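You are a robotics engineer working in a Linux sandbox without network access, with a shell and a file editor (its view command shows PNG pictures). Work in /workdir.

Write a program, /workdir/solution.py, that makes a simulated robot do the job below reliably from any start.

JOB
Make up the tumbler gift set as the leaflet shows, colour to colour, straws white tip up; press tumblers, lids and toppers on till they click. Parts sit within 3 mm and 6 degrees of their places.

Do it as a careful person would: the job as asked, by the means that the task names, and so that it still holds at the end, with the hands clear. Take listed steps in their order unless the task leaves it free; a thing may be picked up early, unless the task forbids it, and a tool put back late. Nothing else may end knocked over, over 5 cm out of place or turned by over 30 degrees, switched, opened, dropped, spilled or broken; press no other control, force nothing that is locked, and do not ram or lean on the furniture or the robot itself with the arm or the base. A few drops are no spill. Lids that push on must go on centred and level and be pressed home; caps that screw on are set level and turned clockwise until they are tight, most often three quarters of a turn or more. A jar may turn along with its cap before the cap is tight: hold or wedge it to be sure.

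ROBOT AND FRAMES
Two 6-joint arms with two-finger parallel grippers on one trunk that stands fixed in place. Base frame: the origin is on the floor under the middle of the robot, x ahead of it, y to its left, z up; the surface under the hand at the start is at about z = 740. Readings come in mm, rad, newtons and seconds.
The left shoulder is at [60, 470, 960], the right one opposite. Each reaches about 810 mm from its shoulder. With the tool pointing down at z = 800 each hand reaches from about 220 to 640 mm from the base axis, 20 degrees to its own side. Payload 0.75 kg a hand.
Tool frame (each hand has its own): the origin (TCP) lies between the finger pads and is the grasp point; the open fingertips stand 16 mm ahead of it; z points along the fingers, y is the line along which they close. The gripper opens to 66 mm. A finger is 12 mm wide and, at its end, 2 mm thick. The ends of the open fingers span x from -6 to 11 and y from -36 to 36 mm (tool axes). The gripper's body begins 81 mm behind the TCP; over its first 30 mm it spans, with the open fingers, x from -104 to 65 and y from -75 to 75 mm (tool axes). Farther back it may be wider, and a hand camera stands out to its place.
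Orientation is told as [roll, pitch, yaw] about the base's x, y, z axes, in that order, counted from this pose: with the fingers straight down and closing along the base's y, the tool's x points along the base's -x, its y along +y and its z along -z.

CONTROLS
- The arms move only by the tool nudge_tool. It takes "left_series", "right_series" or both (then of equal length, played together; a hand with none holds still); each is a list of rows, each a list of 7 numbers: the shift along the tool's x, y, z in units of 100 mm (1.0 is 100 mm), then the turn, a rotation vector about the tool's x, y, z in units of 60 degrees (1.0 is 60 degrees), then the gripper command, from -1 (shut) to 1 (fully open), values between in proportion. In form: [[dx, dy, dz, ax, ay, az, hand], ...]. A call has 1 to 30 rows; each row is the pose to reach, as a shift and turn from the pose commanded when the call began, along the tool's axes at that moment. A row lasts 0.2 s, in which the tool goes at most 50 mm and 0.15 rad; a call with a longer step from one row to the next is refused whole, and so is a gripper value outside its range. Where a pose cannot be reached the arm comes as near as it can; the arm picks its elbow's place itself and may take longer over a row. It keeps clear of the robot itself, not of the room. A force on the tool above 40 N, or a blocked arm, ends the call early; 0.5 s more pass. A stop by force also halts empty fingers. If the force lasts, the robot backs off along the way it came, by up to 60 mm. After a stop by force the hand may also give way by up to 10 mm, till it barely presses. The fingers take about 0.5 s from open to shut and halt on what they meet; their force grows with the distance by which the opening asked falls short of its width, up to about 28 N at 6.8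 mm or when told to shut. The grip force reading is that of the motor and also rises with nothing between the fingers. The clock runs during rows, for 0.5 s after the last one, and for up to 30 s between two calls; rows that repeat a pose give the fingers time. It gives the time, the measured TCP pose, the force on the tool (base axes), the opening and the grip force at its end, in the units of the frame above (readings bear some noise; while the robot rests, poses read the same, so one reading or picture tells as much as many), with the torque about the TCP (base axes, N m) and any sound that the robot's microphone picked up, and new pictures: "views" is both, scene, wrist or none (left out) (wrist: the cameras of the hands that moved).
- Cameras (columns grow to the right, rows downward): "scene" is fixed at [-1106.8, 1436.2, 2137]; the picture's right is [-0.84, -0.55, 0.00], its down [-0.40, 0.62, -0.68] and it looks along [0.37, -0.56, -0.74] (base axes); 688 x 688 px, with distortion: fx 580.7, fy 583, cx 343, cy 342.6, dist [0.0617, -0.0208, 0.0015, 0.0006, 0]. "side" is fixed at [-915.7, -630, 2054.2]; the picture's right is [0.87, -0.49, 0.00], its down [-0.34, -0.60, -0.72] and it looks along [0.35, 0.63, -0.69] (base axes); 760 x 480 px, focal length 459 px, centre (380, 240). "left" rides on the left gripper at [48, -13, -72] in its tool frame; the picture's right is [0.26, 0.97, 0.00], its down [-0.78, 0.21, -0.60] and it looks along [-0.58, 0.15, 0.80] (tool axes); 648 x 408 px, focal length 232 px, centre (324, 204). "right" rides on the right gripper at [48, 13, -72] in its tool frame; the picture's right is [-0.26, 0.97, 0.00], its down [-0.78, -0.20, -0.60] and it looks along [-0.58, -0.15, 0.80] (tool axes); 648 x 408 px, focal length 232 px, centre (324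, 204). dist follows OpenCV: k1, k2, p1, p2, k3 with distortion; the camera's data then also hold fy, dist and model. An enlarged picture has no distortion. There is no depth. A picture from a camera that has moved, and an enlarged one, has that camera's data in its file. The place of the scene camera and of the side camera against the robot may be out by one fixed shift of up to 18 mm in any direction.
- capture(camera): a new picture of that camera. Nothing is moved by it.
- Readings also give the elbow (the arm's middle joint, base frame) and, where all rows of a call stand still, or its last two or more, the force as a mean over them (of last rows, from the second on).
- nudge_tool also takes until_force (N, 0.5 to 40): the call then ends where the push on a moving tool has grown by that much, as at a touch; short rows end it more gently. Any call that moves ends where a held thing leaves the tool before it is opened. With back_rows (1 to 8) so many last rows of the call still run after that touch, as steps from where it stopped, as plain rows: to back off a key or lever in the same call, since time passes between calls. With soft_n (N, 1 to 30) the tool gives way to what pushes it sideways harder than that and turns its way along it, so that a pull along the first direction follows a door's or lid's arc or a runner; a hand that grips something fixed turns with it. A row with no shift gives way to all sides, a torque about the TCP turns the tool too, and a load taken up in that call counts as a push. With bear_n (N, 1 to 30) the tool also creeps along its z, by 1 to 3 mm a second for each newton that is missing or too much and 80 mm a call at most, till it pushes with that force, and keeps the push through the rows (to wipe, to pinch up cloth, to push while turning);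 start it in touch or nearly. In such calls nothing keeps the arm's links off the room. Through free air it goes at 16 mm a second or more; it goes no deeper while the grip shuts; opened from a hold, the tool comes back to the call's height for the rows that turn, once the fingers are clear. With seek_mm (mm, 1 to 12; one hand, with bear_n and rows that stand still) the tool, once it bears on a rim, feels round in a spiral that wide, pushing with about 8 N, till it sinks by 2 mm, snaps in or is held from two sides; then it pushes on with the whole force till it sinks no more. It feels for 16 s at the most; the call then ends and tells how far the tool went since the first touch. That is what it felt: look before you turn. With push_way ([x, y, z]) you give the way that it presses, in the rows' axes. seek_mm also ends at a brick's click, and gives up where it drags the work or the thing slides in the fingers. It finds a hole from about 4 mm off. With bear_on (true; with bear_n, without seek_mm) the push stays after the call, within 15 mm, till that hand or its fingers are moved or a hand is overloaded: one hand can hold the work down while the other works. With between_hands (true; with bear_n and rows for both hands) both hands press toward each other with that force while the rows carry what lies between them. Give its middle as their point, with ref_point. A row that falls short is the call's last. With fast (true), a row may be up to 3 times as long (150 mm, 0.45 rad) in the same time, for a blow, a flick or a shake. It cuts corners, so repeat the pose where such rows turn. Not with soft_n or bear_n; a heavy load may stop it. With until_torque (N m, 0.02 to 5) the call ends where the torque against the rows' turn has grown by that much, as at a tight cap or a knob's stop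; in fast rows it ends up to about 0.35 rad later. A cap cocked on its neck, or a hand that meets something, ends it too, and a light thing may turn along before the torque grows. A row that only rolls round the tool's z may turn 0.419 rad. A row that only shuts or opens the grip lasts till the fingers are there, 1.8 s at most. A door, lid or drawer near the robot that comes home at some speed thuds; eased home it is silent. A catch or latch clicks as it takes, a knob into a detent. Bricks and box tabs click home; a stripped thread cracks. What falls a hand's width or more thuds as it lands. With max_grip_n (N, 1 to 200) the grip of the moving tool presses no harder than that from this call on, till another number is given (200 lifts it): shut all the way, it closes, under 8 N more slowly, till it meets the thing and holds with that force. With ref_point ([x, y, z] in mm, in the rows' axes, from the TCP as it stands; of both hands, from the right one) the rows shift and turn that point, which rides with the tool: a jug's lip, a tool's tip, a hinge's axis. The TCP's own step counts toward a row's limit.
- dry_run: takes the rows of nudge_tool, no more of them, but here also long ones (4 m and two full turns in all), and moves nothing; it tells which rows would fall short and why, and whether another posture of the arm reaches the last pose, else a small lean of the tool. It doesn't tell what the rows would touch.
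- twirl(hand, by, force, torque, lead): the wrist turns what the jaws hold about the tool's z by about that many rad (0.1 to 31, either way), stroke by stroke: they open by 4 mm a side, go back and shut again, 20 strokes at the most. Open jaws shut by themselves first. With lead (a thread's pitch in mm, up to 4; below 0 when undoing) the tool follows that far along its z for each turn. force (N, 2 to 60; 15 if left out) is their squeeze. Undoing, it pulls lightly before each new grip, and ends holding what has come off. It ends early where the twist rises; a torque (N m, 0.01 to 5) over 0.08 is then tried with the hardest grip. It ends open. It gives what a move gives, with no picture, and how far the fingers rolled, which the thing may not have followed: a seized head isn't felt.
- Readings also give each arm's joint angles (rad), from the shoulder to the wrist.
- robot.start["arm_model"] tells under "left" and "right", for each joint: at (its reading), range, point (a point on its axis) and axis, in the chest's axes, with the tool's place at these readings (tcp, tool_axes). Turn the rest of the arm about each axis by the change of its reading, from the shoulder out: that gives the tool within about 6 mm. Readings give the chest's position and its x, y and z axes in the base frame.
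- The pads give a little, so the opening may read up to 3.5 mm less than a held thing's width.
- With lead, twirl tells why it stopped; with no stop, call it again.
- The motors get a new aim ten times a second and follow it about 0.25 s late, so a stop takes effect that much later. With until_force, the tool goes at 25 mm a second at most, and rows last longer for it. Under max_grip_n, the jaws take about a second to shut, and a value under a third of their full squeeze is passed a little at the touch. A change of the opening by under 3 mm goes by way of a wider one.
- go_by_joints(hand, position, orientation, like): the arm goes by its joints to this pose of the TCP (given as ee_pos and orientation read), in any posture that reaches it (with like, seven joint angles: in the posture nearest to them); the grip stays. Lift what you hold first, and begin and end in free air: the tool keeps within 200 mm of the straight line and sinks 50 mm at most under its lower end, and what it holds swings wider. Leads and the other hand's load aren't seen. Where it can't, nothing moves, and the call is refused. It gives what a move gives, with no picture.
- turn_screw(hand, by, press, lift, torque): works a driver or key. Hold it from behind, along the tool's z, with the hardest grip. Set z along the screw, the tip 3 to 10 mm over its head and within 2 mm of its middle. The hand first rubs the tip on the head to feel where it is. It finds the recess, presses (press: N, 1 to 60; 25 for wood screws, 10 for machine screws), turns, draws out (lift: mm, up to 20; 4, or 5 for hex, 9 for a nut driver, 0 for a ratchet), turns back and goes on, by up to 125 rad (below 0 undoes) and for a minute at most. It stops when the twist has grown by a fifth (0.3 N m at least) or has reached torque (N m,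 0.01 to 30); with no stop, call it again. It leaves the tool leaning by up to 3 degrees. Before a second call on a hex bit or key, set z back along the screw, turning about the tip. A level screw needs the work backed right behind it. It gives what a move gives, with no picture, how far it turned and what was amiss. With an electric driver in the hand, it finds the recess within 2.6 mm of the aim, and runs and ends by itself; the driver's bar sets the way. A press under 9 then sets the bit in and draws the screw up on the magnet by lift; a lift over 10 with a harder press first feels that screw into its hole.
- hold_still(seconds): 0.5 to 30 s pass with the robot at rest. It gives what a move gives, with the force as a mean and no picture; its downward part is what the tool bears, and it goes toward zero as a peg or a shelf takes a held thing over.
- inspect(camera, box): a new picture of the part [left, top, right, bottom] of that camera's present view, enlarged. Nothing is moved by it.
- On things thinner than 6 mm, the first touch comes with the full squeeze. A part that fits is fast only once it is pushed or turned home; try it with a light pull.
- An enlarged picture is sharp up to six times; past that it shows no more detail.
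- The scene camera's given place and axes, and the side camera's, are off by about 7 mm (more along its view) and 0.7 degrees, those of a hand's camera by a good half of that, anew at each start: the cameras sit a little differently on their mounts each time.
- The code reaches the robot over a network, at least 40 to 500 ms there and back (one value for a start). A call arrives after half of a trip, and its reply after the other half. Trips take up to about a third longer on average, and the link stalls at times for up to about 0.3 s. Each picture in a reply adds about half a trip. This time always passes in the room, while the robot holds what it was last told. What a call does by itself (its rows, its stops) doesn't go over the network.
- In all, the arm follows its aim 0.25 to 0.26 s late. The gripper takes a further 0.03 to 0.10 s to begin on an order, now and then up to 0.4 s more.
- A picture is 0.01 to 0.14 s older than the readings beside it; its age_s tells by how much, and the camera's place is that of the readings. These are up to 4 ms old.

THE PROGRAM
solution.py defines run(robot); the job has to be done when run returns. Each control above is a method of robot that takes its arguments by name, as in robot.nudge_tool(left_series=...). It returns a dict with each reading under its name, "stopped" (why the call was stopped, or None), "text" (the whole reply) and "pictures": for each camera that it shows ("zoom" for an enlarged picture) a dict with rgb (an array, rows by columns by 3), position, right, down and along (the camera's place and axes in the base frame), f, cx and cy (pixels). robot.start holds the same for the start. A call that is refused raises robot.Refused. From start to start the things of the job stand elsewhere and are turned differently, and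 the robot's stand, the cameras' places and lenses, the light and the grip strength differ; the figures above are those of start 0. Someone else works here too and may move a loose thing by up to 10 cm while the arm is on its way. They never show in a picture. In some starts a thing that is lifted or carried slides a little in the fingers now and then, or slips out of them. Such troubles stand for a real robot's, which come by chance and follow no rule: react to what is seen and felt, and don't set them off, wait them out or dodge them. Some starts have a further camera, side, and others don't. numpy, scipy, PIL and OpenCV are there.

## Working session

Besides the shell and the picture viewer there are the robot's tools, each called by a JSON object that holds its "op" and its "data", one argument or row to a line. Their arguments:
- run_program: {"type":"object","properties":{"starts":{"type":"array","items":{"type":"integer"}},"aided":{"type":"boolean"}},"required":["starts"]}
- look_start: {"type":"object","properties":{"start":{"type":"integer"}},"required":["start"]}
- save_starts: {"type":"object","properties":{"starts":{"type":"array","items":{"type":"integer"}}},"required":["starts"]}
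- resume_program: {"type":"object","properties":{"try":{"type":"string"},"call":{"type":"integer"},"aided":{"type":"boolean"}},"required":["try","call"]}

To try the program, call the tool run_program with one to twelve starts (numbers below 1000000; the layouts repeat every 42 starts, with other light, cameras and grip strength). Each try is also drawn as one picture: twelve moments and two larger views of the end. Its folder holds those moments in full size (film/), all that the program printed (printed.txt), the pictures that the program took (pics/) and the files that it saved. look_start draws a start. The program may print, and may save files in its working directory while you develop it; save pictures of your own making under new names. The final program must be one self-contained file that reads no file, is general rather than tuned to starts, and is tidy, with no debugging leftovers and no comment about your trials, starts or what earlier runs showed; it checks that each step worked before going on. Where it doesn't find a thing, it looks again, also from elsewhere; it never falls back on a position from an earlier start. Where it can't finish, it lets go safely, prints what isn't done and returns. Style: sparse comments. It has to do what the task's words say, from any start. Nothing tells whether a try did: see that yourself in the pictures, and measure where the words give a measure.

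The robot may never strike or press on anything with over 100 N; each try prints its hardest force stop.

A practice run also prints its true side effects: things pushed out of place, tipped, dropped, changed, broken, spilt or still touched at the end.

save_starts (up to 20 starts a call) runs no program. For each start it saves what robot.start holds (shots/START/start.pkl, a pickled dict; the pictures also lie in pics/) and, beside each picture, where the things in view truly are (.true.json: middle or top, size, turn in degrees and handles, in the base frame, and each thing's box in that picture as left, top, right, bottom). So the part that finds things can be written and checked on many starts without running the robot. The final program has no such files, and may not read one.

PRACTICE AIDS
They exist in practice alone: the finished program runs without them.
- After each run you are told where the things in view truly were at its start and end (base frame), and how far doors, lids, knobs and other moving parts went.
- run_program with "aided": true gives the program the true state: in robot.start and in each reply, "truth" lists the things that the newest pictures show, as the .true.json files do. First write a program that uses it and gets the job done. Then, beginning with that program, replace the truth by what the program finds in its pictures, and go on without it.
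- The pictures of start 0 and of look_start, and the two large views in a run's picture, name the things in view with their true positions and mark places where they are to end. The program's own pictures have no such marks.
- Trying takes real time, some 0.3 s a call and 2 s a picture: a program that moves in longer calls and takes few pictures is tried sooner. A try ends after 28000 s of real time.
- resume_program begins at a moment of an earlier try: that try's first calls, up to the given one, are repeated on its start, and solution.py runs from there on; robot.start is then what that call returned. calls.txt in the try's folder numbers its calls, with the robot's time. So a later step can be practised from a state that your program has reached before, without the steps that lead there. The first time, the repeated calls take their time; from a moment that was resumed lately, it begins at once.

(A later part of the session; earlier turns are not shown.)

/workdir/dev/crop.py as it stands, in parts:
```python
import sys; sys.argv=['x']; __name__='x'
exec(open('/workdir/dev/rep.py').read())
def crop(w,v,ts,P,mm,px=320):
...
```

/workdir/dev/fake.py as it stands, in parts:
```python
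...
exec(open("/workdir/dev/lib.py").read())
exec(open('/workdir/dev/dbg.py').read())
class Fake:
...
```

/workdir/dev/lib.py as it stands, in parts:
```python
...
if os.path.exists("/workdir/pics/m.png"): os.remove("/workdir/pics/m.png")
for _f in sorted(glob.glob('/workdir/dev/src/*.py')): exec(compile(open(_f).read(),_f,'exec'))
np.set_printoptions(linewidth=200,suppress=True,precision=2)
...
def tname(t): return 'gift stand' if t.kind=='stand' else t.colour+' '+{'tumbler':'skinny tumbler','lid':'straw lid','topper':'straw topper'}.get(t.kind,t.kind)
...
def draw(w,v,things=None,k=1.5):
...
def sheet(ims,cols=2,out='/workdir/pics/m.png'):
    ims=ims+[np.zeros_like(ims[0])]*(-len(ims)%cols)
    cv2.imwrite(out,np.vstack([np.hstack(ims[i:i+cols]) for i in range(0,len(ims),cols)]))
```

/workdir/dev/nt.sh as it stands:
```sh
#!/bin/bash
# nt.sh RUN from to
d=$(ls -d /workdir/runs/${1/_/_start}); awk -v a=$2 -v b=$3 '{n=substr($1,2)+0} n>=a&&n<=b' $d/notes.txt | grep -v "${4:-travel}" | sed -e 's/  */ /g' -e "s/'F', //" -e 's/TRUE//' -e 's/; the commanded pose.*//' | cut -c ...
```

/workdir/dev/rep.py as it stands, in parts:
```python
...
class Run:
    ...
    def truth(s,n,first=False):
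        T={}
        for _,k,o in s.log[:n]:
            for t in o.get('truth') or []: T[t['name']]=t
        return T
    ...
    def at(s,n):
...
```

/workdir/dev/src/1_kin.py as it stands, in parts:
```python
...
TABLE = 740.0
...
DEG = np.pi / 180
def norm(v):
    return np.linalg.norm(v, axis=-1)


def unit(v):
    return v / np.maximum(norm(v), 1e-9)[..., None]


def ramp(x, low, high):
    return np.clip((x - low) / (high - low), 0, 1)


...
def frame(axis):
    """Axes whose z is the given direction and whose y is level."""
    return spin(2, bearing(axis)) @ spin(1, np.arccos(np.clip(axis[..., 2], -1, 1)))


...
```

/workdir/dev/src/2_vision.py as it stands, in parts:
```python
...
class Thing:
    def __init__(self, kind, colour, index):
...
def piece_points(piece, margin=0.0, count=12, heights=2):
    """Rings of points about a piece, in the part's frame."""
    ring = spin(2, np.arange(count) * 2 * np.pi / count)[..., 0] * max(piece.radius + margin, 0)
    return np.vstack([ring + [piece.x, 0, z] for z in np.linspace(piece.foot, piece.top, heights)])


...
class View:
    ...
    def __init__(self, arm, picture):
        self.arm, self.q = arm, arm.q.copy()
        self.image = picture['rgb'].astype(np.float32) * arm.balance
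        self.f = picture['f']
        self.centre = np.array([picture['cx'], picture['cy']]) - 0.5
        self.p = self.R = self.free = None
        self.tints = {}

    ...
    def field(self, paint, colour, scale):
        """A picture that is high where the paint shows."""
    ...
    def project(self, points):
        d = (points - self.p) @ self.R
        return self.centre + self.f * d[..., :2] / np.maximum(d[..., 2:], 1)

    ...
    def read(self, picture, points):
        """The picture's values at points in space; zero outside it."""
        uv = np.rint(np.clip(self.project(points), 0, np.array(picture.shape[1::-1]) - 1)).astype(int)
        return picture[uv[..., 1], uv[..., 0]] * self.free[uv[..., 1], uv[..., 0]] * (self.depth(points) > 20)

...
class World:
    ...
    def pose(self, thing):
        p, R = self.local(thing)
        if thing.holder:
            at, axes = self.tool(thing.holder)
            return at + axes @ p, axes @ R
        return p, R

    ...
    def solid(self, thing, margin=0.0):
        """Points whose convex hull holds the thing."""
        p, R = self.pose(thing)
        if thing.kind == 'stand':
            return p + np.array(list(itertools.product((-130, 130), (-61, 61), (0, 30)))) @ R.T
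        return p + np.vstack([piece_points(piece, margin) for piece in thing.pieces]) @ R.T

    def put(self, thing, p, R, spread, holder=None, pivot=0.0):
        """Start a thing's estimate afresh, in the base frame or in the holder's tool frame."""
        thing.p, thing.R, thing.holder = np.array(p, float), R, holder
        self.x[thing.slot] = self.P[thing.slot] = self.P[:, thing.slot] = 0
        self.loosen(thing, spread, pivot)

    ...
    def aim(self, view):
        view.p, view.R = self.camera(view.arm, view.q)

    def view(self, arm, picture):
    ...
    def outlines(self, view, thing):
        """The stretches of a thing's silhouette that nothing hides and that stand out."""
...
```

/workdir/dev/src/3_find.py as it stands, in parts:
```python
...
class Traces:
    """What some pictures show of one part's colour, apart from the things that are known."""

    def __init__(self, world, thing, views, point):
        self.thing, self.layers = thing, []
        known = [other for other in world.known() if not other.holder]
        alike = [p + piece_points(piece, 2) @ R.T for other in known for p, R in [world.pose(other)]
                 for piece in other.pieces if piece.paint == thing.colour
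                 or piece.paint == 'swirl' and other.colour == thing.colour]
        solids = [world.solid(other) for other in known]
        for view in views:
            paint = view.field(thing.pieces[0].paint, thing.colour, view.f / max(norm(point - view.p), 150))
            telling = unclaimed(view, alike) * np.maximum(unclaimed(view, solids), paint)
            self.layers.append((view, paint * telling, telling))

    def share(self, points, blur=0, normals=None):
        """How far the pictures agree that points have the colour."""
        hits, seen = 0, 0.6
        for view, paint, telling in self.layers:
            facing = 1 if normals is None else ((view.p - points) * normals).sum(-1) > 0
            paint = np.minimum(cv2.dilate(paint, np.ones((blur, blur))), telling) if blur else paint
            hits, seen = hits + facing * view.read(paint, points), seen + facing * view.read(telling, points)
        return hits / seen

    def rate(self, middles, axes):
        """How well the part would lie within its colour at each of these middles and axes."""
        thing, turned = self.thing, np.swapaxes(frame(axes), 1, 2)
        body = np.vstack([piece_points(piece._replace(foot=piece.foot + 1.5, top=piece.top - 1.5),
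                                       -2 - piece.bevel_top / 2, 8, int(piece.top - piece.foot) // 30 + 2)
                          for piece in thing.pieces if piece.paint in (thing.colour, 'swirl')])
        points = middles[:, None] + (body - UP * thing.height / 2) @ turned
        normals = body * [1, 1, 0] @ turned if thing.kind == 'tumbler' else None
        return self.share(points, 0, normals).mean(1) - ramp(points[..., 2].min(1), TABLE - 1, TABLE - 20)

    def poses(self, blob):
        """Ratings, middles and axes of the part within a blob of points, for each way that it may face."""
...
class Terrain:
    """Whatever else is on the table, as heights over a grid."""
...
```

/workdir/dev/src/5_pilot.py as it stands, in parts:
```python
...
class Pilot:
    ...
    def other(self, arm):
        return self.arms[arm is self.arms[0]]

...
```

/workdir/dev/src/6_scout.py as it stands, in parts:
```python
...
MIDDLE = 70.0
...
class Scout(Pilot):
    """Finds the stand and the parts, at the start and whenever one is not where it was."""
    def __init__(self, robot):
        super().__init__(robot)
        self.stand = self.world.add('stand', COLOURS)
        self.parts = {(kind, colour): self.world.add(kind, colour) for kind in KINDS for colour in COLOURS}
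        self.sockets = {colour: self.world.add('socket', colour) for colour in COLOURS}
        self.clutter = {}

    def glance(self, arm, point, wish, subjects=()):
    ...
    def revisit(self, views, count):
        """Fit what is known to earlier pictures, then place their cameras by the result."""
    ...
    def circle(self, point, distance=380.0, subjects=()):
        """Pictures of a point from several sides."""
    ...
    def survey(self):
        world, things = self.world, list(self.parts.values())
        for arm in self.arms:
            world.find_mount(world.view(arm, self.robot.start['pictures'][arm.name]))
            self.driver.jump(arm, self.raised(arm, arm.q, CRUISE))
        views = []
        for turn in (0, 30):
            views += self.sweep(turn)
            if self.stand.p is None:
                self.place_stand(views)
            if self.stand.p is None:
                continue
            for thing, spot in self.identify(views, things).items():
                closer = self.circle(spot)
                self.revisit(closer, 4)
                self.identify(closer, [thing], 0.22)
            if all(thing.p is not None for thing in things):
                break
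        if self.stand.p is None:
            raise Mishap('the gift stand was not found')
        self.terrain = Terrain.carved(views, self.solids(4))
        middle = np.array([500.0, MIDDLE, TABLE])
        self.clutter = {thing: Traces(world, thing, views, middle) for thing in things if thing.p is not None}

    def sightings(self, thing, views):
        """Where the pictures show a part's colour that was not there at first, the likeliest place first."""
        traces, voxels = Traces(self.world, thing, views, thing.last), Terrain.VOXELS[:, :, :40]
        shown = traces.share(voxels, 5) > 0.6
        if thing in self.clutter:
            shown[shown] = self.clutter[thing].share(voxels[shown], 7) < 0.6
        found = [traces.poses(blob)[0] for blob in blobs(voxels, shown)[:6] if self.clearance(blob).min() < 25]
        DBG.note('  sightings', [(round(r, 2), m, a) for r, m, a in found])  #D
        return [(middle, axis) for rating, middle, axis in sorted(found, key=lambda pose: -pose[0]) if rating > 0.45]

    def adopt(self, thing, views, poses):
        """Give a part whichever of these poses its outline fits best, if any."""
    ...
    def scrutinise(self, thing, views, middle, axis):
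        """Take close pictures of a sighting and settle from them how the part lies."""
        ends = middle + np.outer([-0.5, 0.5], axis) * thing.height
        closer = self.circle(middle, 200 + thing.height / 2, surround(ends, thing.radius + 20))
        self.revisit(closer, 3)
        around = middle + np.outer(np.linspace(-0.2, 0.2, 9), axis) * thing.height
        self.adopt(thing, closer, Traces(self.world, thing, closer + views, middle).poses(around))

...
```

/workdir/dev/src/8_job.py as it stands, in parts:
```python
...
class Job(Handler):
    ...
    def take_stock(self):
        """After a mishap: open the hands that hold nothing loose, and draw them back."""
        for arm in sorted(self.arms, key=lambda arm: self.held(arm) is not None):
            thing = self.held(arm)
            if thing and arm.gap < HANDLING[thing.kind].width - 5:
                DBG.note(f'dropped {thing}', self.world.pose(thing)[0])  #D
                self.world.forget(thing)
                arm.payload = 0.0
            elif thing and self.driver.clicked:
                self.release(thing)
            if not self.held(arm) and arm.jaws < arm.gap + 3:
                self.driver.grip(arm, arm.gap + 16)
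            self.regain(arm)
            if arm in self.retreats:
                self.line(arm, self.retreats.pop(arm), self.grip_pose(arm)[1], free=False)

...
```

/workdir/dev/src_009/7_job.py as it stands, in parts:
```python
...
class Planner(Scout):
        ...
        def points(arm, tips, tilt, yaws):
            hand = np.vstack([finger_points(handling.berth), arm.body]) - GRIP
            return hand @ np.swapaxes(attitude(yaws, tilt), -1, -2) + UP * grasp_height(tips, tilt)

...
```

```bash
            if self.attempt(self.review) and not self.next_part():
                break
        for arm in self.arms * 2:
            self.attempt(lambda: self.park(arm))
EOF
python3 - <<'EOF'
import re
def sub(f,a,b):
    s=open(f).read(); assert a in s,(f,a); open(f,'w').write(s.replace(a,b,1))
sub('1_kin.py','from collections import namedtuple','from collections import Counter, namedtuple')
sub('2_vision.py',"        self.seated = False\n\n    def __str__","        self.seated = self.clicked = False\n        self.counts, self.tried, self.vantages = Counter(), [], []\n\n    def __str__")
sub('5_pilot.py',"        self.bound_for = {}\n","        self.bound_for, self.retreats = {}, {}\n")
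sub('5_pilot.py',"        self.parked.discard(arm)\n        self.regain(arm)\n","        self.parked.discard(arm)\n        self.retreats.pop(arm, None)\n        self.regain(arm)\n")
sub('6_scout.py','''def sideways(heading, slope):
    return lambda h, s, reach, gaze: (7 * np.cos(h - heading) ** 2 + ((s - slope) / 0.2) ** 2
                                      + ((reach - 210) / 80) ** 2 + ((gaze - 0.5) / 0.25) ** 2)''','''def sideways(heading, slope, avoid):
    return lambda h, s, reach, gaze: (7 * np.cos(h - heading) ** 2 + ((s - slope) / 0.2) ** 2
                                      + ((reach - 210) / 80) ** 2 + ((gaze - 0.5) / 0.25) ** 2
                                      + sum(3 * ramp(abs(wrapped(h - old)), 0.6, 0.15) for old in avoid))''')
sub('6_scout.py','def search(self, thing):','def search(self, thing, top=0.0):')
sub('6_scout.py','Block(*near[:2], TRAY_FLOOR + thing.height + 30, 150)]','Block(*near[:2], max(top, TRAY_FLOOR + thing.height) + 30, 150)]')
sub('../dbg.py',"    def save(s):",'''    def plan(s,job,thing,plan):
        h=plan.hold
        if h:
            a=job.world.pose(thing)[1][:,2]
            s.note(f'{thing}: {h.arm.name} cost {plan.cost:.1f} tilt {np.arctan2(-a@h.R[:,0],-a@h.R[:,2])/DEG:.0f} yaw {bearing(h.R[:,1])/DEG-90:.0f} h {h.height:.0f} axis z {a[2]:.2f}',plan.spot,plan.meeting and plan.meeting[0])
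        else:
            g=job.grip_of(thing); s.note(f'  held cost {plan.cost:.1f} tilt {g.tilt[0]/DEG:.0f} h {g.height[0]:.0f}',plan.spot,plan.meeting and plan.meeting[0],plan.taker and (plan.taker.height,plan.taker.R[:,2]))
    def located(s,job,thing):
        w=job.world; a=s.T.get(s.name(thing)) if s.aided else None
        s.note(f'located {thing}',*(['NOT'] if thing.p is None else [w.point(thing,thing.height/2),w.pose(thing)[1][:,2]*100]),a and f"TRUE {a['centre']} z{a['foot_top_z']} tilt {a['tilt']} yaw {a['yaw']}")
    def mishap(s,thing,m):
        import traceback
        s.note(f'MISHAP {thing}: {m}'+('' if isinstance(m,Mishap) else traceback.format_exc()))
    def save(s):''')
sub('../fake.py',"    def press(thing): job.driver.clicked=True\n    job.look=look; job.survey=survey; job.press=press;","    def push(arm,forces): job.driver.clicked=True\n    job.look=look; job.survey=survey; job.driver.push=push; job.review=lambda:None;")
EOF
cd /workdir; time python3 dev/fake.py 23 | grep -v -e TEXT -e servo -e gap -e travel -e observe
```

```text
== start 23
[2] purple boot: left cost 3.1 tilt 20 yaw -100 h 20 axis z 1.00 None None
[8]   held cost 1.5 tilt 20 h 20 None None None
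[16] home? purple boot aside 0.0 high 0.0 lean 0.0 False [ 0.  0. 13.]
[16] teal boot: left cost 1.5 tilt 10 yaw -20 h 19 axis z 1.00 None None
[22]   held cost 1.5 tilt 10 h 19 None None None
[30] home? teal boot aside 0.0 high 0.0 lean 0.0 False [ 0.  0. 13.]
[30] pink boot: left cost 4.6 tilt 20 yaw -40 h 20 axis z 1.00 None None
[36]   held cost 1.9 tilt 20 h 20 None None None
[44] home? pink boot aside 0.0 high 0.0 lean 0.0 False [ 0.  0. 13.]
[44] purple tumbler: left cost 0.8 tilt 20 yaw -50 h 110 axis z 1.00 None None
[50]   held cost 0.6 tilt 20 h 110 None None None
[59] home? purple tumbler aside 0.0 high 0.0 lean 0.0 True [ 0.  0. 65.]
[59] teal tumbler: left cost 0.0 tilt 10 yaw 0 h 109 axis z 1.00 None None
[65]   held cost 0.0 tilt 10 h 108 None None None
[74] home? teal tumbler aside 0.0 high 0.0 lean 0.0 True [ 0.  0. 65.]
[74] pink tumbler: left cost 1.2 tilt 20 yaw 10 h 110 axis z 1.00 None None
[80]   held cost 0.2 tilt 20 h 109 None None None
[89] home? pink tumbler aside 0.0 high 0.0 lean 0.0 True [ 0.  0. 65.]
[89] purple lid: right cost 3.5 tilt 40 yaw -10 h 17 axis z 1.00 None None
[95]   held cost 2.1 tilt 40 h 17 None None None
[104] home? purple lid aside 0.0 high 0.0 lean 0.0 True [0. 0. 9.]
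[104] teal lid: left cost 0.1 tilt 10 yaw -60 h 16 axis z 1.00 None None
[110]   held cost 0.0 tilt 10 h 15 None None None
[119] home? teal lid aside 0.0 high 0.0 lean 0.0 True [0. 0. 9.]
[119] pink lid: left cost 8.7 tilt 10 yaw -20 h 16 axis z 1.00 None None
[125]   held cost 0.0 tilt 10 h 15 None None None
[134] home? pink lid aside 0.0 high 0.0 lean 0.0 True [0. 0. 9.]
[134] purple straw: left cost 2.5 tilt 50 yaw -60 h 153 axis z 1.00 None None
[140]   held cost 2.3 tilt 50 h 152 None None None
[148] home? purple straw aside 0.0 high 0.0 lean 0.0 False [ 0.    0.   82.45]
[148] teal straw: right cost 5.0 tilt -60 yaw -90 h 113 axis z 1.00 None [300.  70. 850.]
[154]   held cost 4.4 tilt -60 h 113 None [300.  70. 850.] (np.float64(152.21410161513776), array([ 0.73,  0.43, -0.53]))
[161]   held cost 0.3 tilt 30 h 152 None None None
[170] home? teal straw aside 0.0 high 0.0 lean 0.0 False [ 0.    0.   82.45]
[170] pink straw: left cost 9.1 tilt 70 yaw -40 h 153 axis z 1.00 None None
[176]   held cost 5.4 tilt 70 h 152 None None None
[185] home? pink straw aside 0.0 high 0.0 lean 0.0 False [ 0.    0.   82.45]
[185] purple topper: right cost 6.5 tilt 40 yaw -70 h 18 axis z 1.00 None None
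[191]   held cost 4.4 tilt 40 h 18 None None None
[201] home? purple topper aside 0.0 high 0.0 lean 0.0 True [ 0.    0.   13.45]
[201] teal topper: left cost 0.8 tilt 30 yaw -60 h 17 axis z 1.00 None None
[207]   held cost 0.8 tilt 30 h 17 None None None
[216] home? teal topper aside 0.0 high 0.0 lean 0.0 True [ 0.    0.   13.45]
[216] pink topper: right cost 2.2 tilt 0 yaw 40 h 15 axis z 1.00 [318.   0. 742.] None
[222]   held cost 2.2 tilt -0 h 15 [318.   0. 742.] None None
[226] pink topper: left cost 0.0 tilt 10 yaw -60 h 16 axis z 1.00 None None
[232]   held cost 0.0 tilt 10 h 16 None None None
[241] home? pink topper aside 0.0 high 0.0 lean 0.0 True [ 0.    0.   13.45]
END 23 419 709 55 []
real	0m56.341s
user	0m54.578s
sys	0m0.358s
```

```bash
cd /workdir; sed -i 's/elif thing and self.driver.clicked:/elif thing and thing.clicked:/' dev/src/8_job.py
cat > dev/loc.py <<'EOF'
import sys,os; _a=sys.argv; sys.argv=['x']; __name__='x'; os.environ['OFFLINE']='1'
exec(open('/workdir/dev/rep.py').read()); exec(open('/workdir/dev/dbg.py').read())
import resource
def scout(w):
    s=Scout.__new__(Scout); s.world=w; s.arms=w.arms; s.cautions=[]; s.stand=w.things[0]; s.parts={(t.kind,t.colour):t for t in w.things[1:16]}; s.clutter={}; return s
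def views_in(r,w,ns):
    out=[]
    for n in ns:
        w2,v,_=r.at(n); v.arm=w.arms[w2.arms.index(v.arm)]; out.append(v)
    return out
if _a[0].endswith('loc.py'):
    r=Run(_a[1]); kind,col=_a[2].split(':'); ns=[n for n in sorted(r.looks) if int(_a[3])<=n<=int(_a[4])]
    sv=[n for n in sorted(r.looks) if not pickle.loads(r.looks[n])['want']][:20]; first=[n for n in sorted(r.looks) if pickle.loads(r.looks[n])['want']][0]
    w0,_,_=r.at(first); s0=scout(w0); V0=views_in(r,w0,sv); t0=time.time(); s0.revisit(V0,0)
    cl={(t.kind,t.colour):Traces(w0,t,V0,np.array([500.,70,740])) for t in s0.parts.values()}; print('clutter',time.time()-t0,resource.getrusage(0).ru_maxrss/1000)
    w,_,_=r.at(ns[0]); s=scout(w); t=s.parts[kind,col]; s.clutter={t:cl[kind,col]}; V=views_in(r,w,ns); print(ns)
    a=r.truth(ns[-1])[tname(t)]; print({k:a[k] for k in('centre','tilt','yaw','foot_top_z')})
    t.p=None; t.holder=None; t.last=np.array(a['centre'],float); t0=time.time(); s.revisit(V,4); S=s.sightings(t,V); print(time.time()-t0)
    for m,ax in S[:2]:
        P=Traces(w,t,V,m).poses(m+np.outer(np.linspace(-.2,.2,9),ax)*t.height); s.adopt(t,V,P); print(time.time()-t0,t.p)
        if t.p is not None: sheet([draw(w,v,[t],1.2) for v in V[:4]]); break
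EOF
python3 dev/loc.py 009_4 tumbler:pink 236 244
```

```text
clutter 2.381791591644287 940.564
[240, 242, 244]
{'centre': [372.0, 472.0, 771.0], 'tilt': 86, 'yaw': -176.0, 'foot_top_z': [731.0, 811.0]}
[0]   sightings [(np.float64(0.3), array([ 482.4, -538.7,  893.7]), array([ 0.1, -1. , -0.1])), (np.float64(0.27), array([367.2, 486. , 795.8]), array([ 0.1,  0.8, -0.6])), (np.float64(0.42), array([814. , 594. , 782.5]), array([ 0.8,  0.6, -0.2])), (np.float64(0.16), array([ 648. , -151.9,  779.8]), array([ 0.4, -0.9, -0.3]))]
2.771949052810669
```

```bash
cd /workdir; K=1.3 python3 dev/rep.py 009_4 raw 240 242 244 246 >/dev/null; dev/nt.sh 009_4 222 250 xx
```

```text
[222] left est off [-0.2 -0.1 -0.1] lean [0.3 0.2] click ([-9.0, 9.4, -3.4], 0.1) 66.3  [482.0, 0.0, 831.0] z[766.0, 896.0] tilt 0 base [482.0, 0.0, 775.0] z[762.0, 788.0] t0
[222] pink tumbler: left cost 0.0 tilt 10 yaw -10 None None
[222] travel right lift 0 pull 0 spare 22 ends [60. 60.]
[223] travel left lift 0 pull 0 spare 7 ends [29.9 33. ]
[225] look l f484 pink tumbler 229 0.83 1
[227] look l f459 pink tumbler 228 0.85 3
[227] servo [ 3.4 -0.5 0.9]
[228] servo [ 1.5 -0.1 0.9]
[230] look l f402 pink tumbler 216 0.85 0
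[230] servo [0.4 0.3 0.5]
[231] gap 52.6 ([-0.2, -0.5, 0.3], 33.2)
[233] look l f232 pink tumbler 170 0.90 0
[233] travel left lift 0 pull 0 spare 2 ends [21.6 26. ]
[234] TEXT stopped in row 8 (left hand): the held thing left the tool
[234] MISHAP pink tumbler: the left arm was stopped: stopped in row 8 (left hand): the held thing left the tool
[238] travel left lift 0 pull 0 spare 36 ends [60. 60.]
[240] travel left lift 0 pull 0 spare 36 ends [60. 60.]
[242] travel left lift 0 pull 0 spare 36 ends [60. 60.]
[244] travel left lift 0 pull 0 spare 36 ends [60. 60.]
[246] travel left lift 0 pull 0 spare 36 ends [60. 60.]
[248] travel left lift 0 pull 0 spare 36 ends [60. 60.]
[250] travel left lift 0 pull 0 spare 36 ends [60. 60.]
```

View /workdir/pics/m.png

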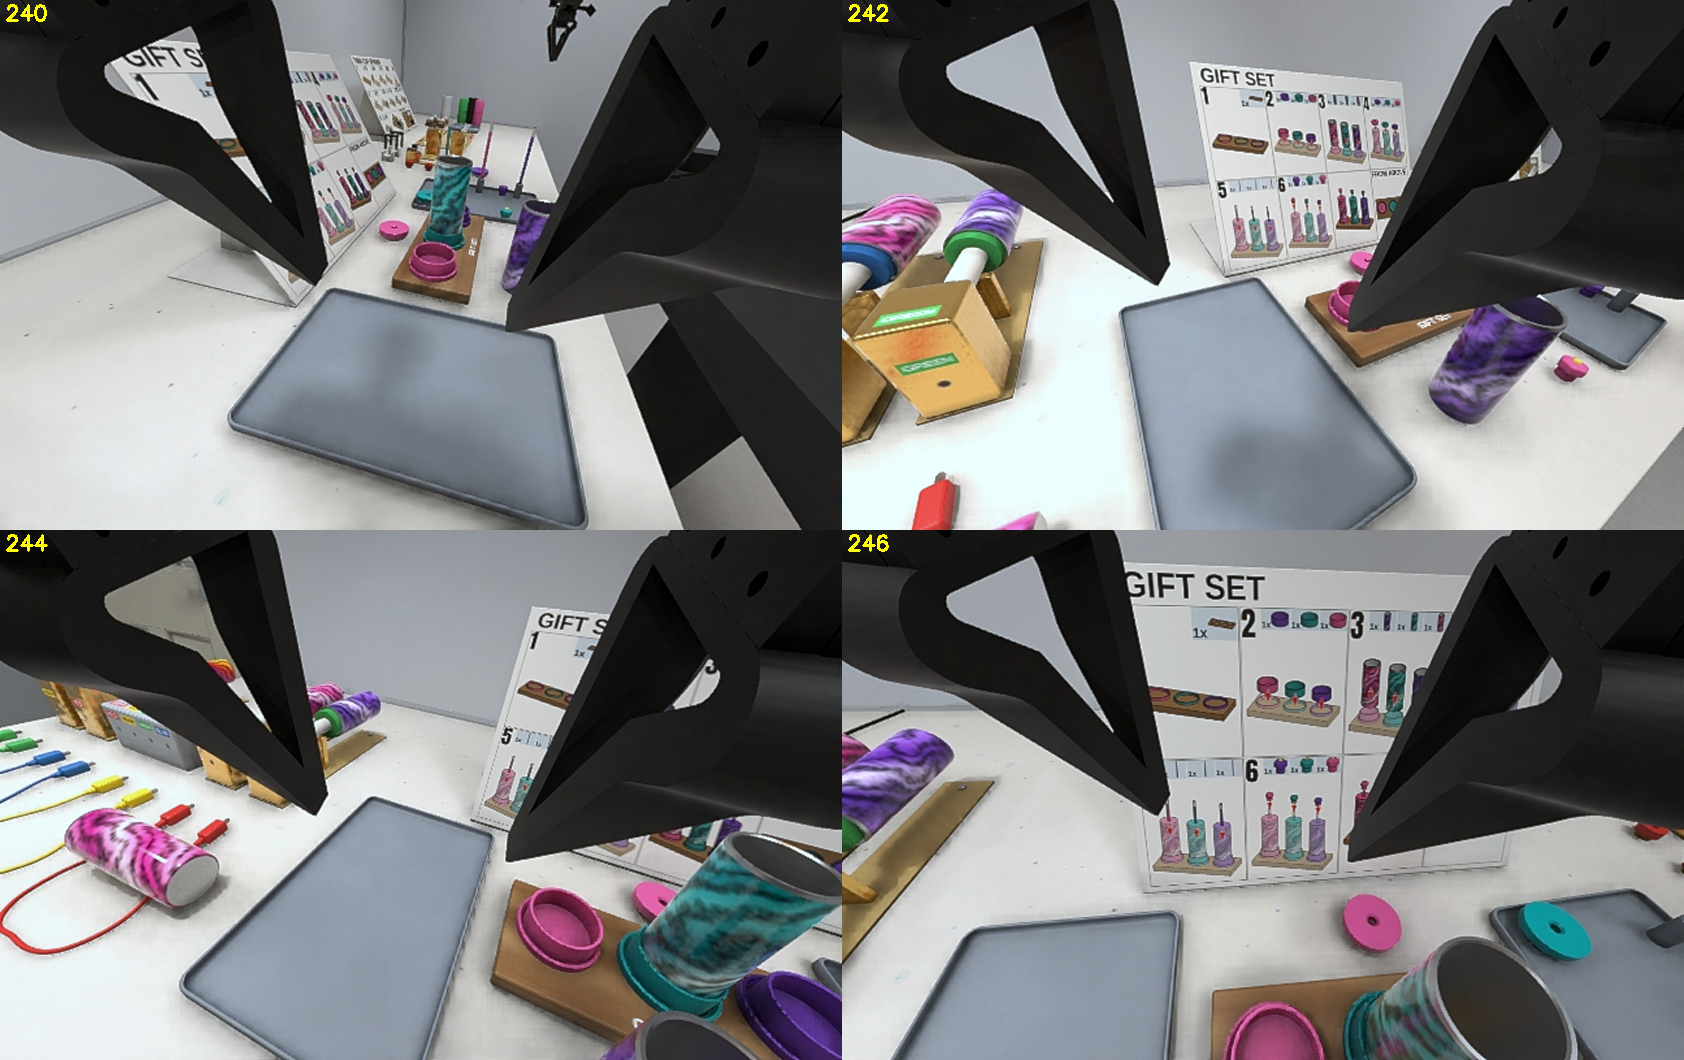

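```bash
cd /workdir; python3 - <<'EOF'
def sub(f,a,b):
    f='dev/src/'+f; s=open(f).read(); assert a in s,(f,a); open(f,'w').write(s.replace(a,b,1))
sub('3_find.py','''    def __init__(self, world, thing, views, point):
        self.thing, self.layers = thing, []
        known = [other for other in world.known() if not other.holder]
        alike = [p + piece_points(piece, 2) @ R.T for other in known for p, R in [world.pose(other)]
                 for piece in other.pieces if piece.paint == thing.colour
                 or piece.paint == 'swirl' and other.colour == thing.colour]
        solids = [world.solid(other) for other in known]
''','''    def __init__(self, thing, views, point, scene):
        self.thing, self.layers = thing, []
        alike = [p + piece_points(piece, 2) @ R.T for other, (p, R), _ in scene for piece in other.pieces
                 if piece.paint == thing.colour or piece.paint == 'swirl' and other.colour == thing.colour]
        solids = [solid for *_, solid in scene]
''')
sub('2_vision.py','''    def put(self, thing''','''    def scene(self):
        return [(thing, self.pose(thing), self.solid(thing)) for thing in self.known() if not thing.holder]

    def put(self, thing''')
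sub('6_scout.py','''        middle = np.array([500.0, MIDDLE, TABLE])
        self.clutter = {thing: Traces(world, thing, views, middle) for thing in things if thing.p is not None}
''','''        self.first_views, self.first_scene = views, world.scene()
''')
sub('6_scout.py','        self.clutter = {}\n','        self.first_views, self.first_scene = [], []\n')
sub('6_scout.py','''        traces, voxels = Traces(self.world, thing, views, thing.last), Terrain.VOXELS[:, :, :40]
        shown = traces.share(voxels, 5) > 0.6
        if thing in self.clutter:
            shown[shown] = self.clutter[thing].share(voxels[shown], 7) < 0.6
''','''        traces, voxels = Traces(thing, views, thing.last, self.world.scene()), Terrain.VOXELS[:, :, :40]
        shown = traces.share(voxels, 5) > 0.6
        if any(other is thing for other, *_ in self.first_scene):
            shown[shown] = Traces(thing, self.first_views, thing.last, self.first_scene).share(voxels[shown], 7) < 0.6
''')
sub('6_scout.py','Traces(self.world, thing, closer + views, middle)','Traces(thing, closer + views, middle, self.world.scene())')
s=open('dev/loc.py').read()
s=s.replace("cl={(t.kind,t.colour):Traces(w0,t,V0,np.array([500.,70,740])) for t in s0.parts.values()}; print('clutter',time.time()-t0,resource.getrusage(0).ru_maxrss/1000)","sc=w0.scene()")
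s=s.replace("s.clutter={t:cl[kind,col]};","s.first_views=V0; s.first_scene=[(w.things[w0.things.index(a)],b,c) for a,b,c in sc];").replace("Traces(w,t,V,m)","Traces(t,V,m,w.scene())")
s=s.replace("sheet([draw(w,v,[t],1.2) for v in V[:4]])","sheet([draw(w,v,[t],1.2) for v in sorted(V,key=lambda v:-sum(len(o.points) for o in w.outlines(v,t)))[:4]])")
s+="    print('MB',resource.getrusage(0).ru_maxrss/1000)\n"
open('dev/loc.py','w').write(s)
EOF
python3 dev/loc.py 009_4 tumbler:pink 245 285 | sed 's/np.float64//g;s/array//g' | cut -c1-400
```

```text
[246, 248, 250, 252, 254, 256, 258, 260, 262, 264, 267, 269, 271, 273, 275, 277, 279, 281, 283, 285]
{'centre': [372.0, 472.0, 771.0], 'tilt': 86, 'yaw': -176.0, 'foot_top_z': [731.0, 811.0]}
[0]   sightings [((0.6), ([356.5, 458.1, 795.4]), ([-0.2, -0.8,  0.5])), ((0.09), ([480.1,  52.5, 797.8]), ([ 0.6, -0.6, -0.5])), ((0.1), ([405.9, -79.3, 809.2]), ([-0.6,  0.5,  0.6]))]
15.405071258544922
[0]   pose 0.60 merit -178 [357.7 461.4 789.1] [-0.1 -0.9  0.5] ['0 0.00', '0 0.00', '62 0.15', '63 0.21', '75 0.20', '0 0.00', '51 0.59', '0 0.00', '68 0.26', '56 0.25', '30 0.50', '15 0.47', '0 0.00', '0 0.00', '0 0.00', '0 0.00', '0 0.00', '0 0.00', '0 0.00', '0 0.00']
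[0]   pose 0.60 merit -71 [357.6 463.1 787.5] [ 0.2  0.9 -0.5] ['0 0.00', '0 0.00', '58 0.31', '54 0.28', '67 0.48', '0 0.00', '39 0.33', '0 0.00', '68 0.44', '56 0.38', '26 0.50', '32 0.75', '3 0.00', '0 0.00', '0 0.00', '0 0.00', '0 0.00', '0 0.00', '0 0.00', '0 0.00']
[0]   pose 0.58 merit -156 [353.4 473.5 806.2] [ 0.2  0.5 -0.8] ['0 0.00', '0 0.00', '61 0.26', '54 0.13', '71 0.25', '0 0.00', '42 0.81', '0 0.00', '69 0.28', '60 0.23', '17 0.35', '22 0.27', '0 0.00', '0 0.00', '0 0.00', '0 0.00', '0 0.00', '0 0.00', '0 0.00', '0 0.00']
[0]   pose 0.55 merit -252 [351.6 465.6 809.7] [-0.3 -0.1  0.9] ['0 0.00', '0 0.00', '72 0.11', '66 0.18', '37 0.14', '0 0.00', '47 0.30', '0 0.00', '91 0.26', '69 0.16', '19 0.32', '26 0.35', '3 0.00', '0 0.00', '0 0.00', '0 0.00', '0 0.00', '0 0.00', '0 0.00', '0 0.00']
19.851818323135376 None
MB 516.86
```

```bash
cd /workdir; cat > /tmp/a.py <<'EOF'
exec(open('/workdir/dev/loc.py').read())
r=Run('009_4'); ns=[250,252,254,258,262,264]; w,_,_=r.at(246); V=views_in(r,w,ns); t=[t for t in w.things if str(t)=='pink tumbler'][0]; t.p=None
for v in V: w.aim(v)
ims=[]
for v in V:
    im=np.clip(v.image,0,255).astype(np.uint8); f=v.field('swirl','pink',v.f/norm(np.array([372,472,771.])-v.p))
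    cv2.drawContours(im,cv2.findContours((f>.5).astype(np.uint8),cv2.RETR_LIST,cv2.CHAIN_APPROX_NONE)[0],-1,(0,255,0),1)
    cv2.circle(im,tuple(v.project(np.array([372,472,771.])).astype(int)),3,(255,255,0),-1); ims.append(im[::-1,::-1,::-1]); print(v.p)
sheet(ims,2)
EOF
python3 /tmp/a.py
```

```text
[ 148.5  186.4 1056.5]
[ 196.   277.8 1057.2]
[ 210.1  406.6 1094.3]
[ 308.9  385.8 1056.4]
[ 224.9  559.5 1041.4]
[ 198.1  621.5 1056. ]
```

View /workdir/pics/m.png

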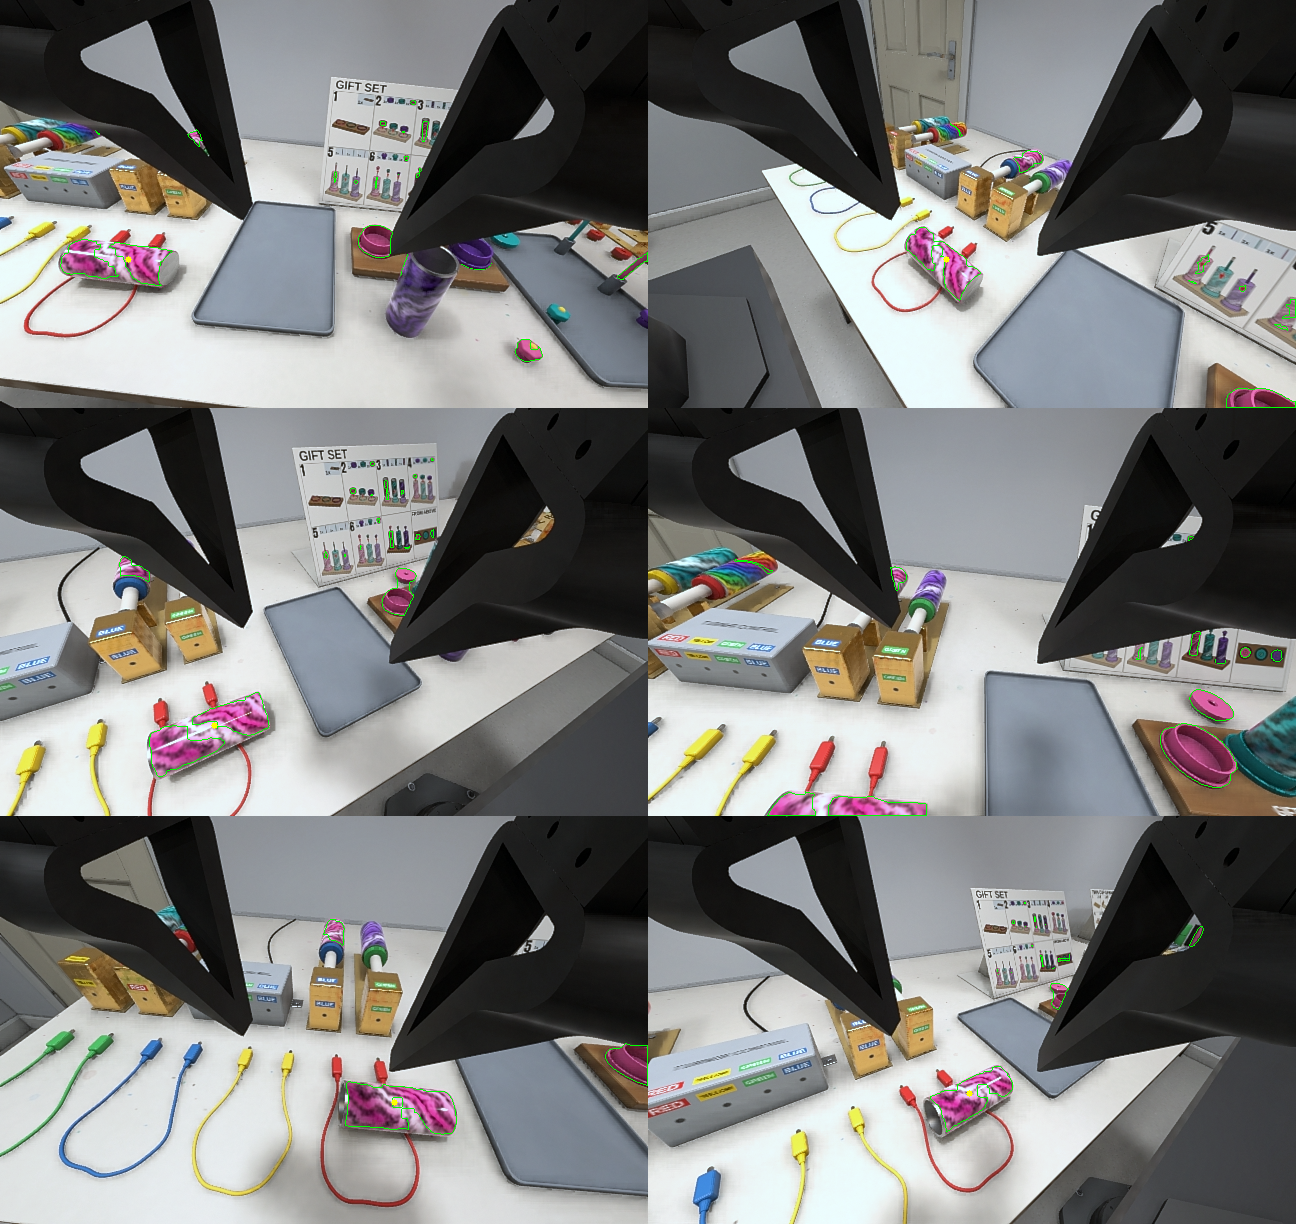

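```bash
cd /workdir; cat > dev/ed.py <<'EOF'
def sub(f,a,b):
    f='/workdir/dev/'+(f if f.endswith('.py') else 'src/'+[x for x in __import__('os').listdir('/workdir/dev/src') if x.startswith(f)][0]); s=open(f).read(); assert s.count(a)==1,(f,s.count(a),a); open(f,'w').write(s.replace(a,b,1))
EOF
python3 - <<'EOF'
exec(open('/workdir/dev/ed.py').read())
sub('3','thing.colour, view.f / max(norm(point - view.p), 150))','thing.colour, 3 * view.f / max(norm(point - view.p), 150))')
sub('3','''        return self.share(points, 0, normals).mean(1) - ramp(points[..., 2].min(1), TABLE - 1, TABLE - 20)
''','''        lowest = points[..., 2].min(1)
        propped = abs(axes[:, 2]) * norm(axes[:, :2])
        return (self.share(points, 0, normals).mean(1) - 0.15 * propped
                - ramp(lowest, TABLE - 1, TABLE - 20) - 0.1 * ramp(lowest, TABLE + 8, TABLE + 40))
''')
EOF
python3 dev/loc.py 009_4 tumbler:pink 245 264 | sed 's/np.float64//g;s/array//g' | cut -c1-300;  python3 dev/loc.py 009_4 tumbler:pink 240 250 | sed 's/np.float64//g;s/array//g' | cut -c1-300
```

```text
[246, 248, 250, 252, 254, 256, 258, 260, 262, 264]
{'centre': [372.0, 472.0, 771.0], 'tilt': 86, 'yaw': -176.0, 'foot_top_z': [731.0, 811.0]}
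[0]   sightings [((0.57), ([351.6, 471.5, 808.5]), ([-0.3, -0.1,  0.9])), ((0.24), ([ 658.5, -139.6,  780.7]), ([ 0.5, -0.8, -0.3])), ((0.2), ([656.4, -56.7, 776. ]), ([ 0.6, -0.8, -0.2])), ((0.09), ([542.3,  17.1, 770.7]), ([-0.7,  0.7, -0. ]))]
11.565441131591797
[0]   pose 0.58 merit -143 [352.9 470.8 805. ] [ 0.3  0.1 -0.9] ['0 0.00', '0 0.00', '61 0.20', '54 0.24', '71 0.44', '0 0.00', '40 0.35', '0 0.00', '65 0.29', '60 0.25']
[0]   pose 0.58 merit -227 [350.9 471.6 810.1] [-0.3 -0.1  0.9] ['0 0.00', '0 0.00', '72 0.14', '65 0.28', '55 0.09', '0 0.00', '47 0.32', '0 0.00', '88 0.28', '70 0.17']
14.168044328689575 None
MB 423.86
[240, 242, 244, 246, 248, 250]
{'centre': [372.0, 472.0, 771.0], 'tilt': 86, 'yaw': -176.0, 'foot_top_z': [731.0, 811.0]}
[0]   sightings [((0.42), ([344. , 456.8, 797.1]), ([ 0.4,  0.8, -0.5])), ((0.33), ([ 661.1, -100.6,  787.2]), ([ 0.5, -0.8, -0.4])), ((0.39), ([803. , 589.2, 784.1]), ([ 0.7,  0.7, -0.2]))]
7.714339256286621
MB 398.12
```

```bash
cd /workdir; cat > /tmp/a.py <<'EOF'
exec(open('/workdir/dev/loc.py').read())
r=Run('009_4'); ns=[250,252,254,258,262,264]; w,_,_=r.at(246); V=views_in(r,w,ns); t=[t for t in w.things if str(t)=='pink tumbler'][0]; t.p=None;t.holder=None
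for v in V: w.aim(v)
m=np.array([372,472,771.]); T=Traces(t,V,m,w.scene())
for a in range(70,115,5): print(a,T.rate(m[None],np.array([[np.cos(a*DEG),np.sin(a*DEG),0.05]])),end=' ')
print(); print(T.poses(m[None]+np.outer(np.linspace(-20,20,5),[0,1,0])))
ims=[]; ax=unit(np.array([-0.07,1,0.06])); w.put(t,m-ax*65,frame(ax),[1]*6)
for v,paint,tell in T.layers:
    im=draw(w,v,[t],1)[::-1,::-1].copy()
    cv2.drawContours(im,cv2.findContours((paint>.5).astype(np.uint8),cv2.RETR_LIST,cv2.CHAIN_APPROX_NONE)[0],-1,(255,0,0),1)
    c=v.project(m); ims.append(cv2.resize(cv2.getRectSubPix(im,(200,200),tuple(c)),None,fx=2,fy=2)[::-1,::-1])
sheet(ims,3)
EOF
python3 /tmp/a.py
```

```text
70 [0.3] 75 [0.3] 80 [0.3] 85 [0.3] 90 [0.3] 95 [0.3] 100 [0.3] 105 [0.3] 110 [0.3] 
[(np.float64(0.5477258918651703), array([352.3, 468.8, 808.5]), array([-0.4,  0. ,  0.9])), (np.float64(0.4725492700039256), array([360.1, 487.8, 804.6]), array([ 0.3,  0.2, -0.9]))]
```

View /workdir/pics/m.png

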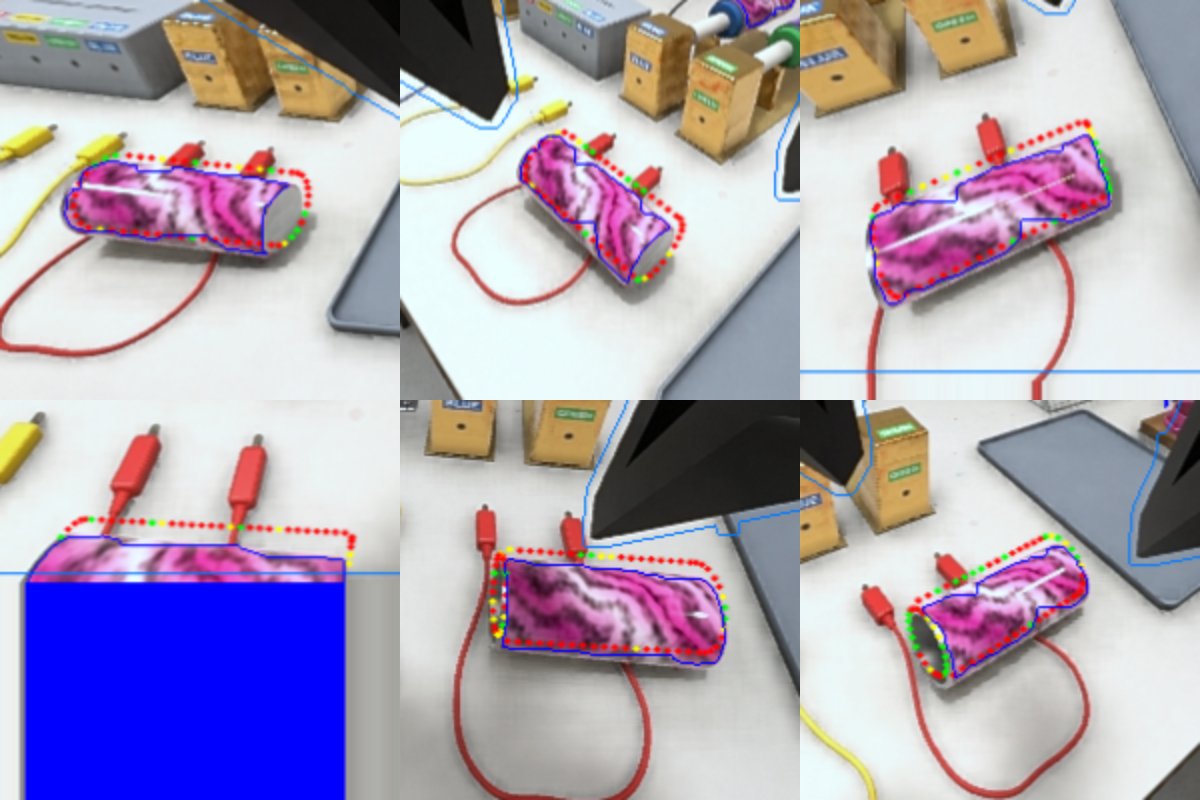

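```bash
cd /workdir; python3 - <<'EOF'
exec(open('/workdir/dev/ed.py').read())
sub('3','''    def share(self, points, blur=0, normals=None):
        """How far the pictures agree that points have the colour."""
        hits, seen = 0, 0.6
''','''    def share(self, points, blur=0, normals=None, pool=()):
        """How far the pictures agree that points have the colour."""
        hits, seen = 0, 0.5
''')
sub('3','        return hits / seen\n','        return hits.sum(pool) / seen.sum(pool)\n')
sub('3','self.share(points, 0, normals).mean(1) -','self.share(points, 0, normals, 1) -')
EOF
python3 dev/loc.py 009_4 tumbler:pink 245 264 | sed 's/np.float64//g;s/array//g' | cut -c1-300;  python3 dev/loc.py 009_4 tumbler:pink 240 244 | sed 's/np.float64//g;s/array//g' | cut -c1-300
```

```text
[246, 248, 250, 252, 254, 256, 258, 260, 262, 264]
{'centre': [372.0, 472.0, 771.0], 'tilt': 86, 'yaw': -176.0, 'foot_top_z': [731.0, 811.0]}
[0]   sightings [((0.73), ([365.4, 470.4, 768.7]), ([ 0.1, -1. , -0.1])), ((0.35), ([ 654.8, -134.1,  780.3]), ([ 0.6, -0.8, -0.3])), ((0.36), ([660.3, -66.8, 800.7]), ([ 0.6, -0.7, -0.5]))]
7.64360785484314
[0]   pose 0.73 merit 200 [363.8 471.3 771.3] [ 0.  -1.  -0.1] ['0 0.00', '0 0.00', '64 0.70', '60 0.67', '64 0.83', '0 0.00', '35 1.00', '0 0.00', '67 0.79', '54 0.85']
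[0]   pose 0.73 merit 240 [364.1 473.5 770.8] [-0.   1.   0.1] ['0 0.00', '0 0.00', '56 0.82', '51 0.84', '62 0.85', '0 0.00', '36 0.89', '0 0.00', '76 0.83', '65 0.86']
[0]   pose 0.65 merit -298 [355.9 478.6 811.5] [-0.3 -0.1  1. ] ['0 0.00', '0 0.00', '72 0.07', '63 0.13', '80 0.15', '0 0.00', '65 0.20', '0 0.00', '74 0.18', '70 0.17']
10.202406883239746 [367.6 408.1 765.5]
MB 424.596
[240, 242, 244]
{'centre': [372.0, 472.0, 771.0], 'tilt': 86, 'yaw': -176.0, 'foot_top_z': [731.0, 811.0]}
[0]   sightings [((0.37), ([ 483.8, -558.9,  891.4]), ([ 0.1, -1. , -0.1])), ((0.44), ([365.7, 469.8, 770.7]), ([ 0., -1.,  0.])), ((0.48), ([668.5, -99.7, 789.5]), ([-0.6,  0.7,  0.4])), ((0.61), ([814.6, 594.8, 784.2]), ([-0.7, -0.6,  0.2]))]
3.067990779876709
[0]   pose 0.61 merit -35 [812.4 588.2 784.1] [ 0.7  0.6 -0.2] ['0 0.00', '47 0.17', '32 0.44']
[0]   pose 0.61 merit -44 [812.4 587.  784.5] [-0.7 -0.6  0.2] ['0 0.00', '50 0.10', '32 0.44']
3.568845748901367 None
[0]   pose 0.31 merit -15 [ 677.  -105.1  792.3] [-0.4  0.8  0.4] ['16 0.38', '37 0.38', '10 0.40']
[0]   pose 0.30 merit -21 [ 685.8 -113.2  787. ] [ 0.5 -0.8 -0.4] ['34 0.50', '33 0.24', '10 0.30']
4.295611143112183 None
MB 371.924
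```

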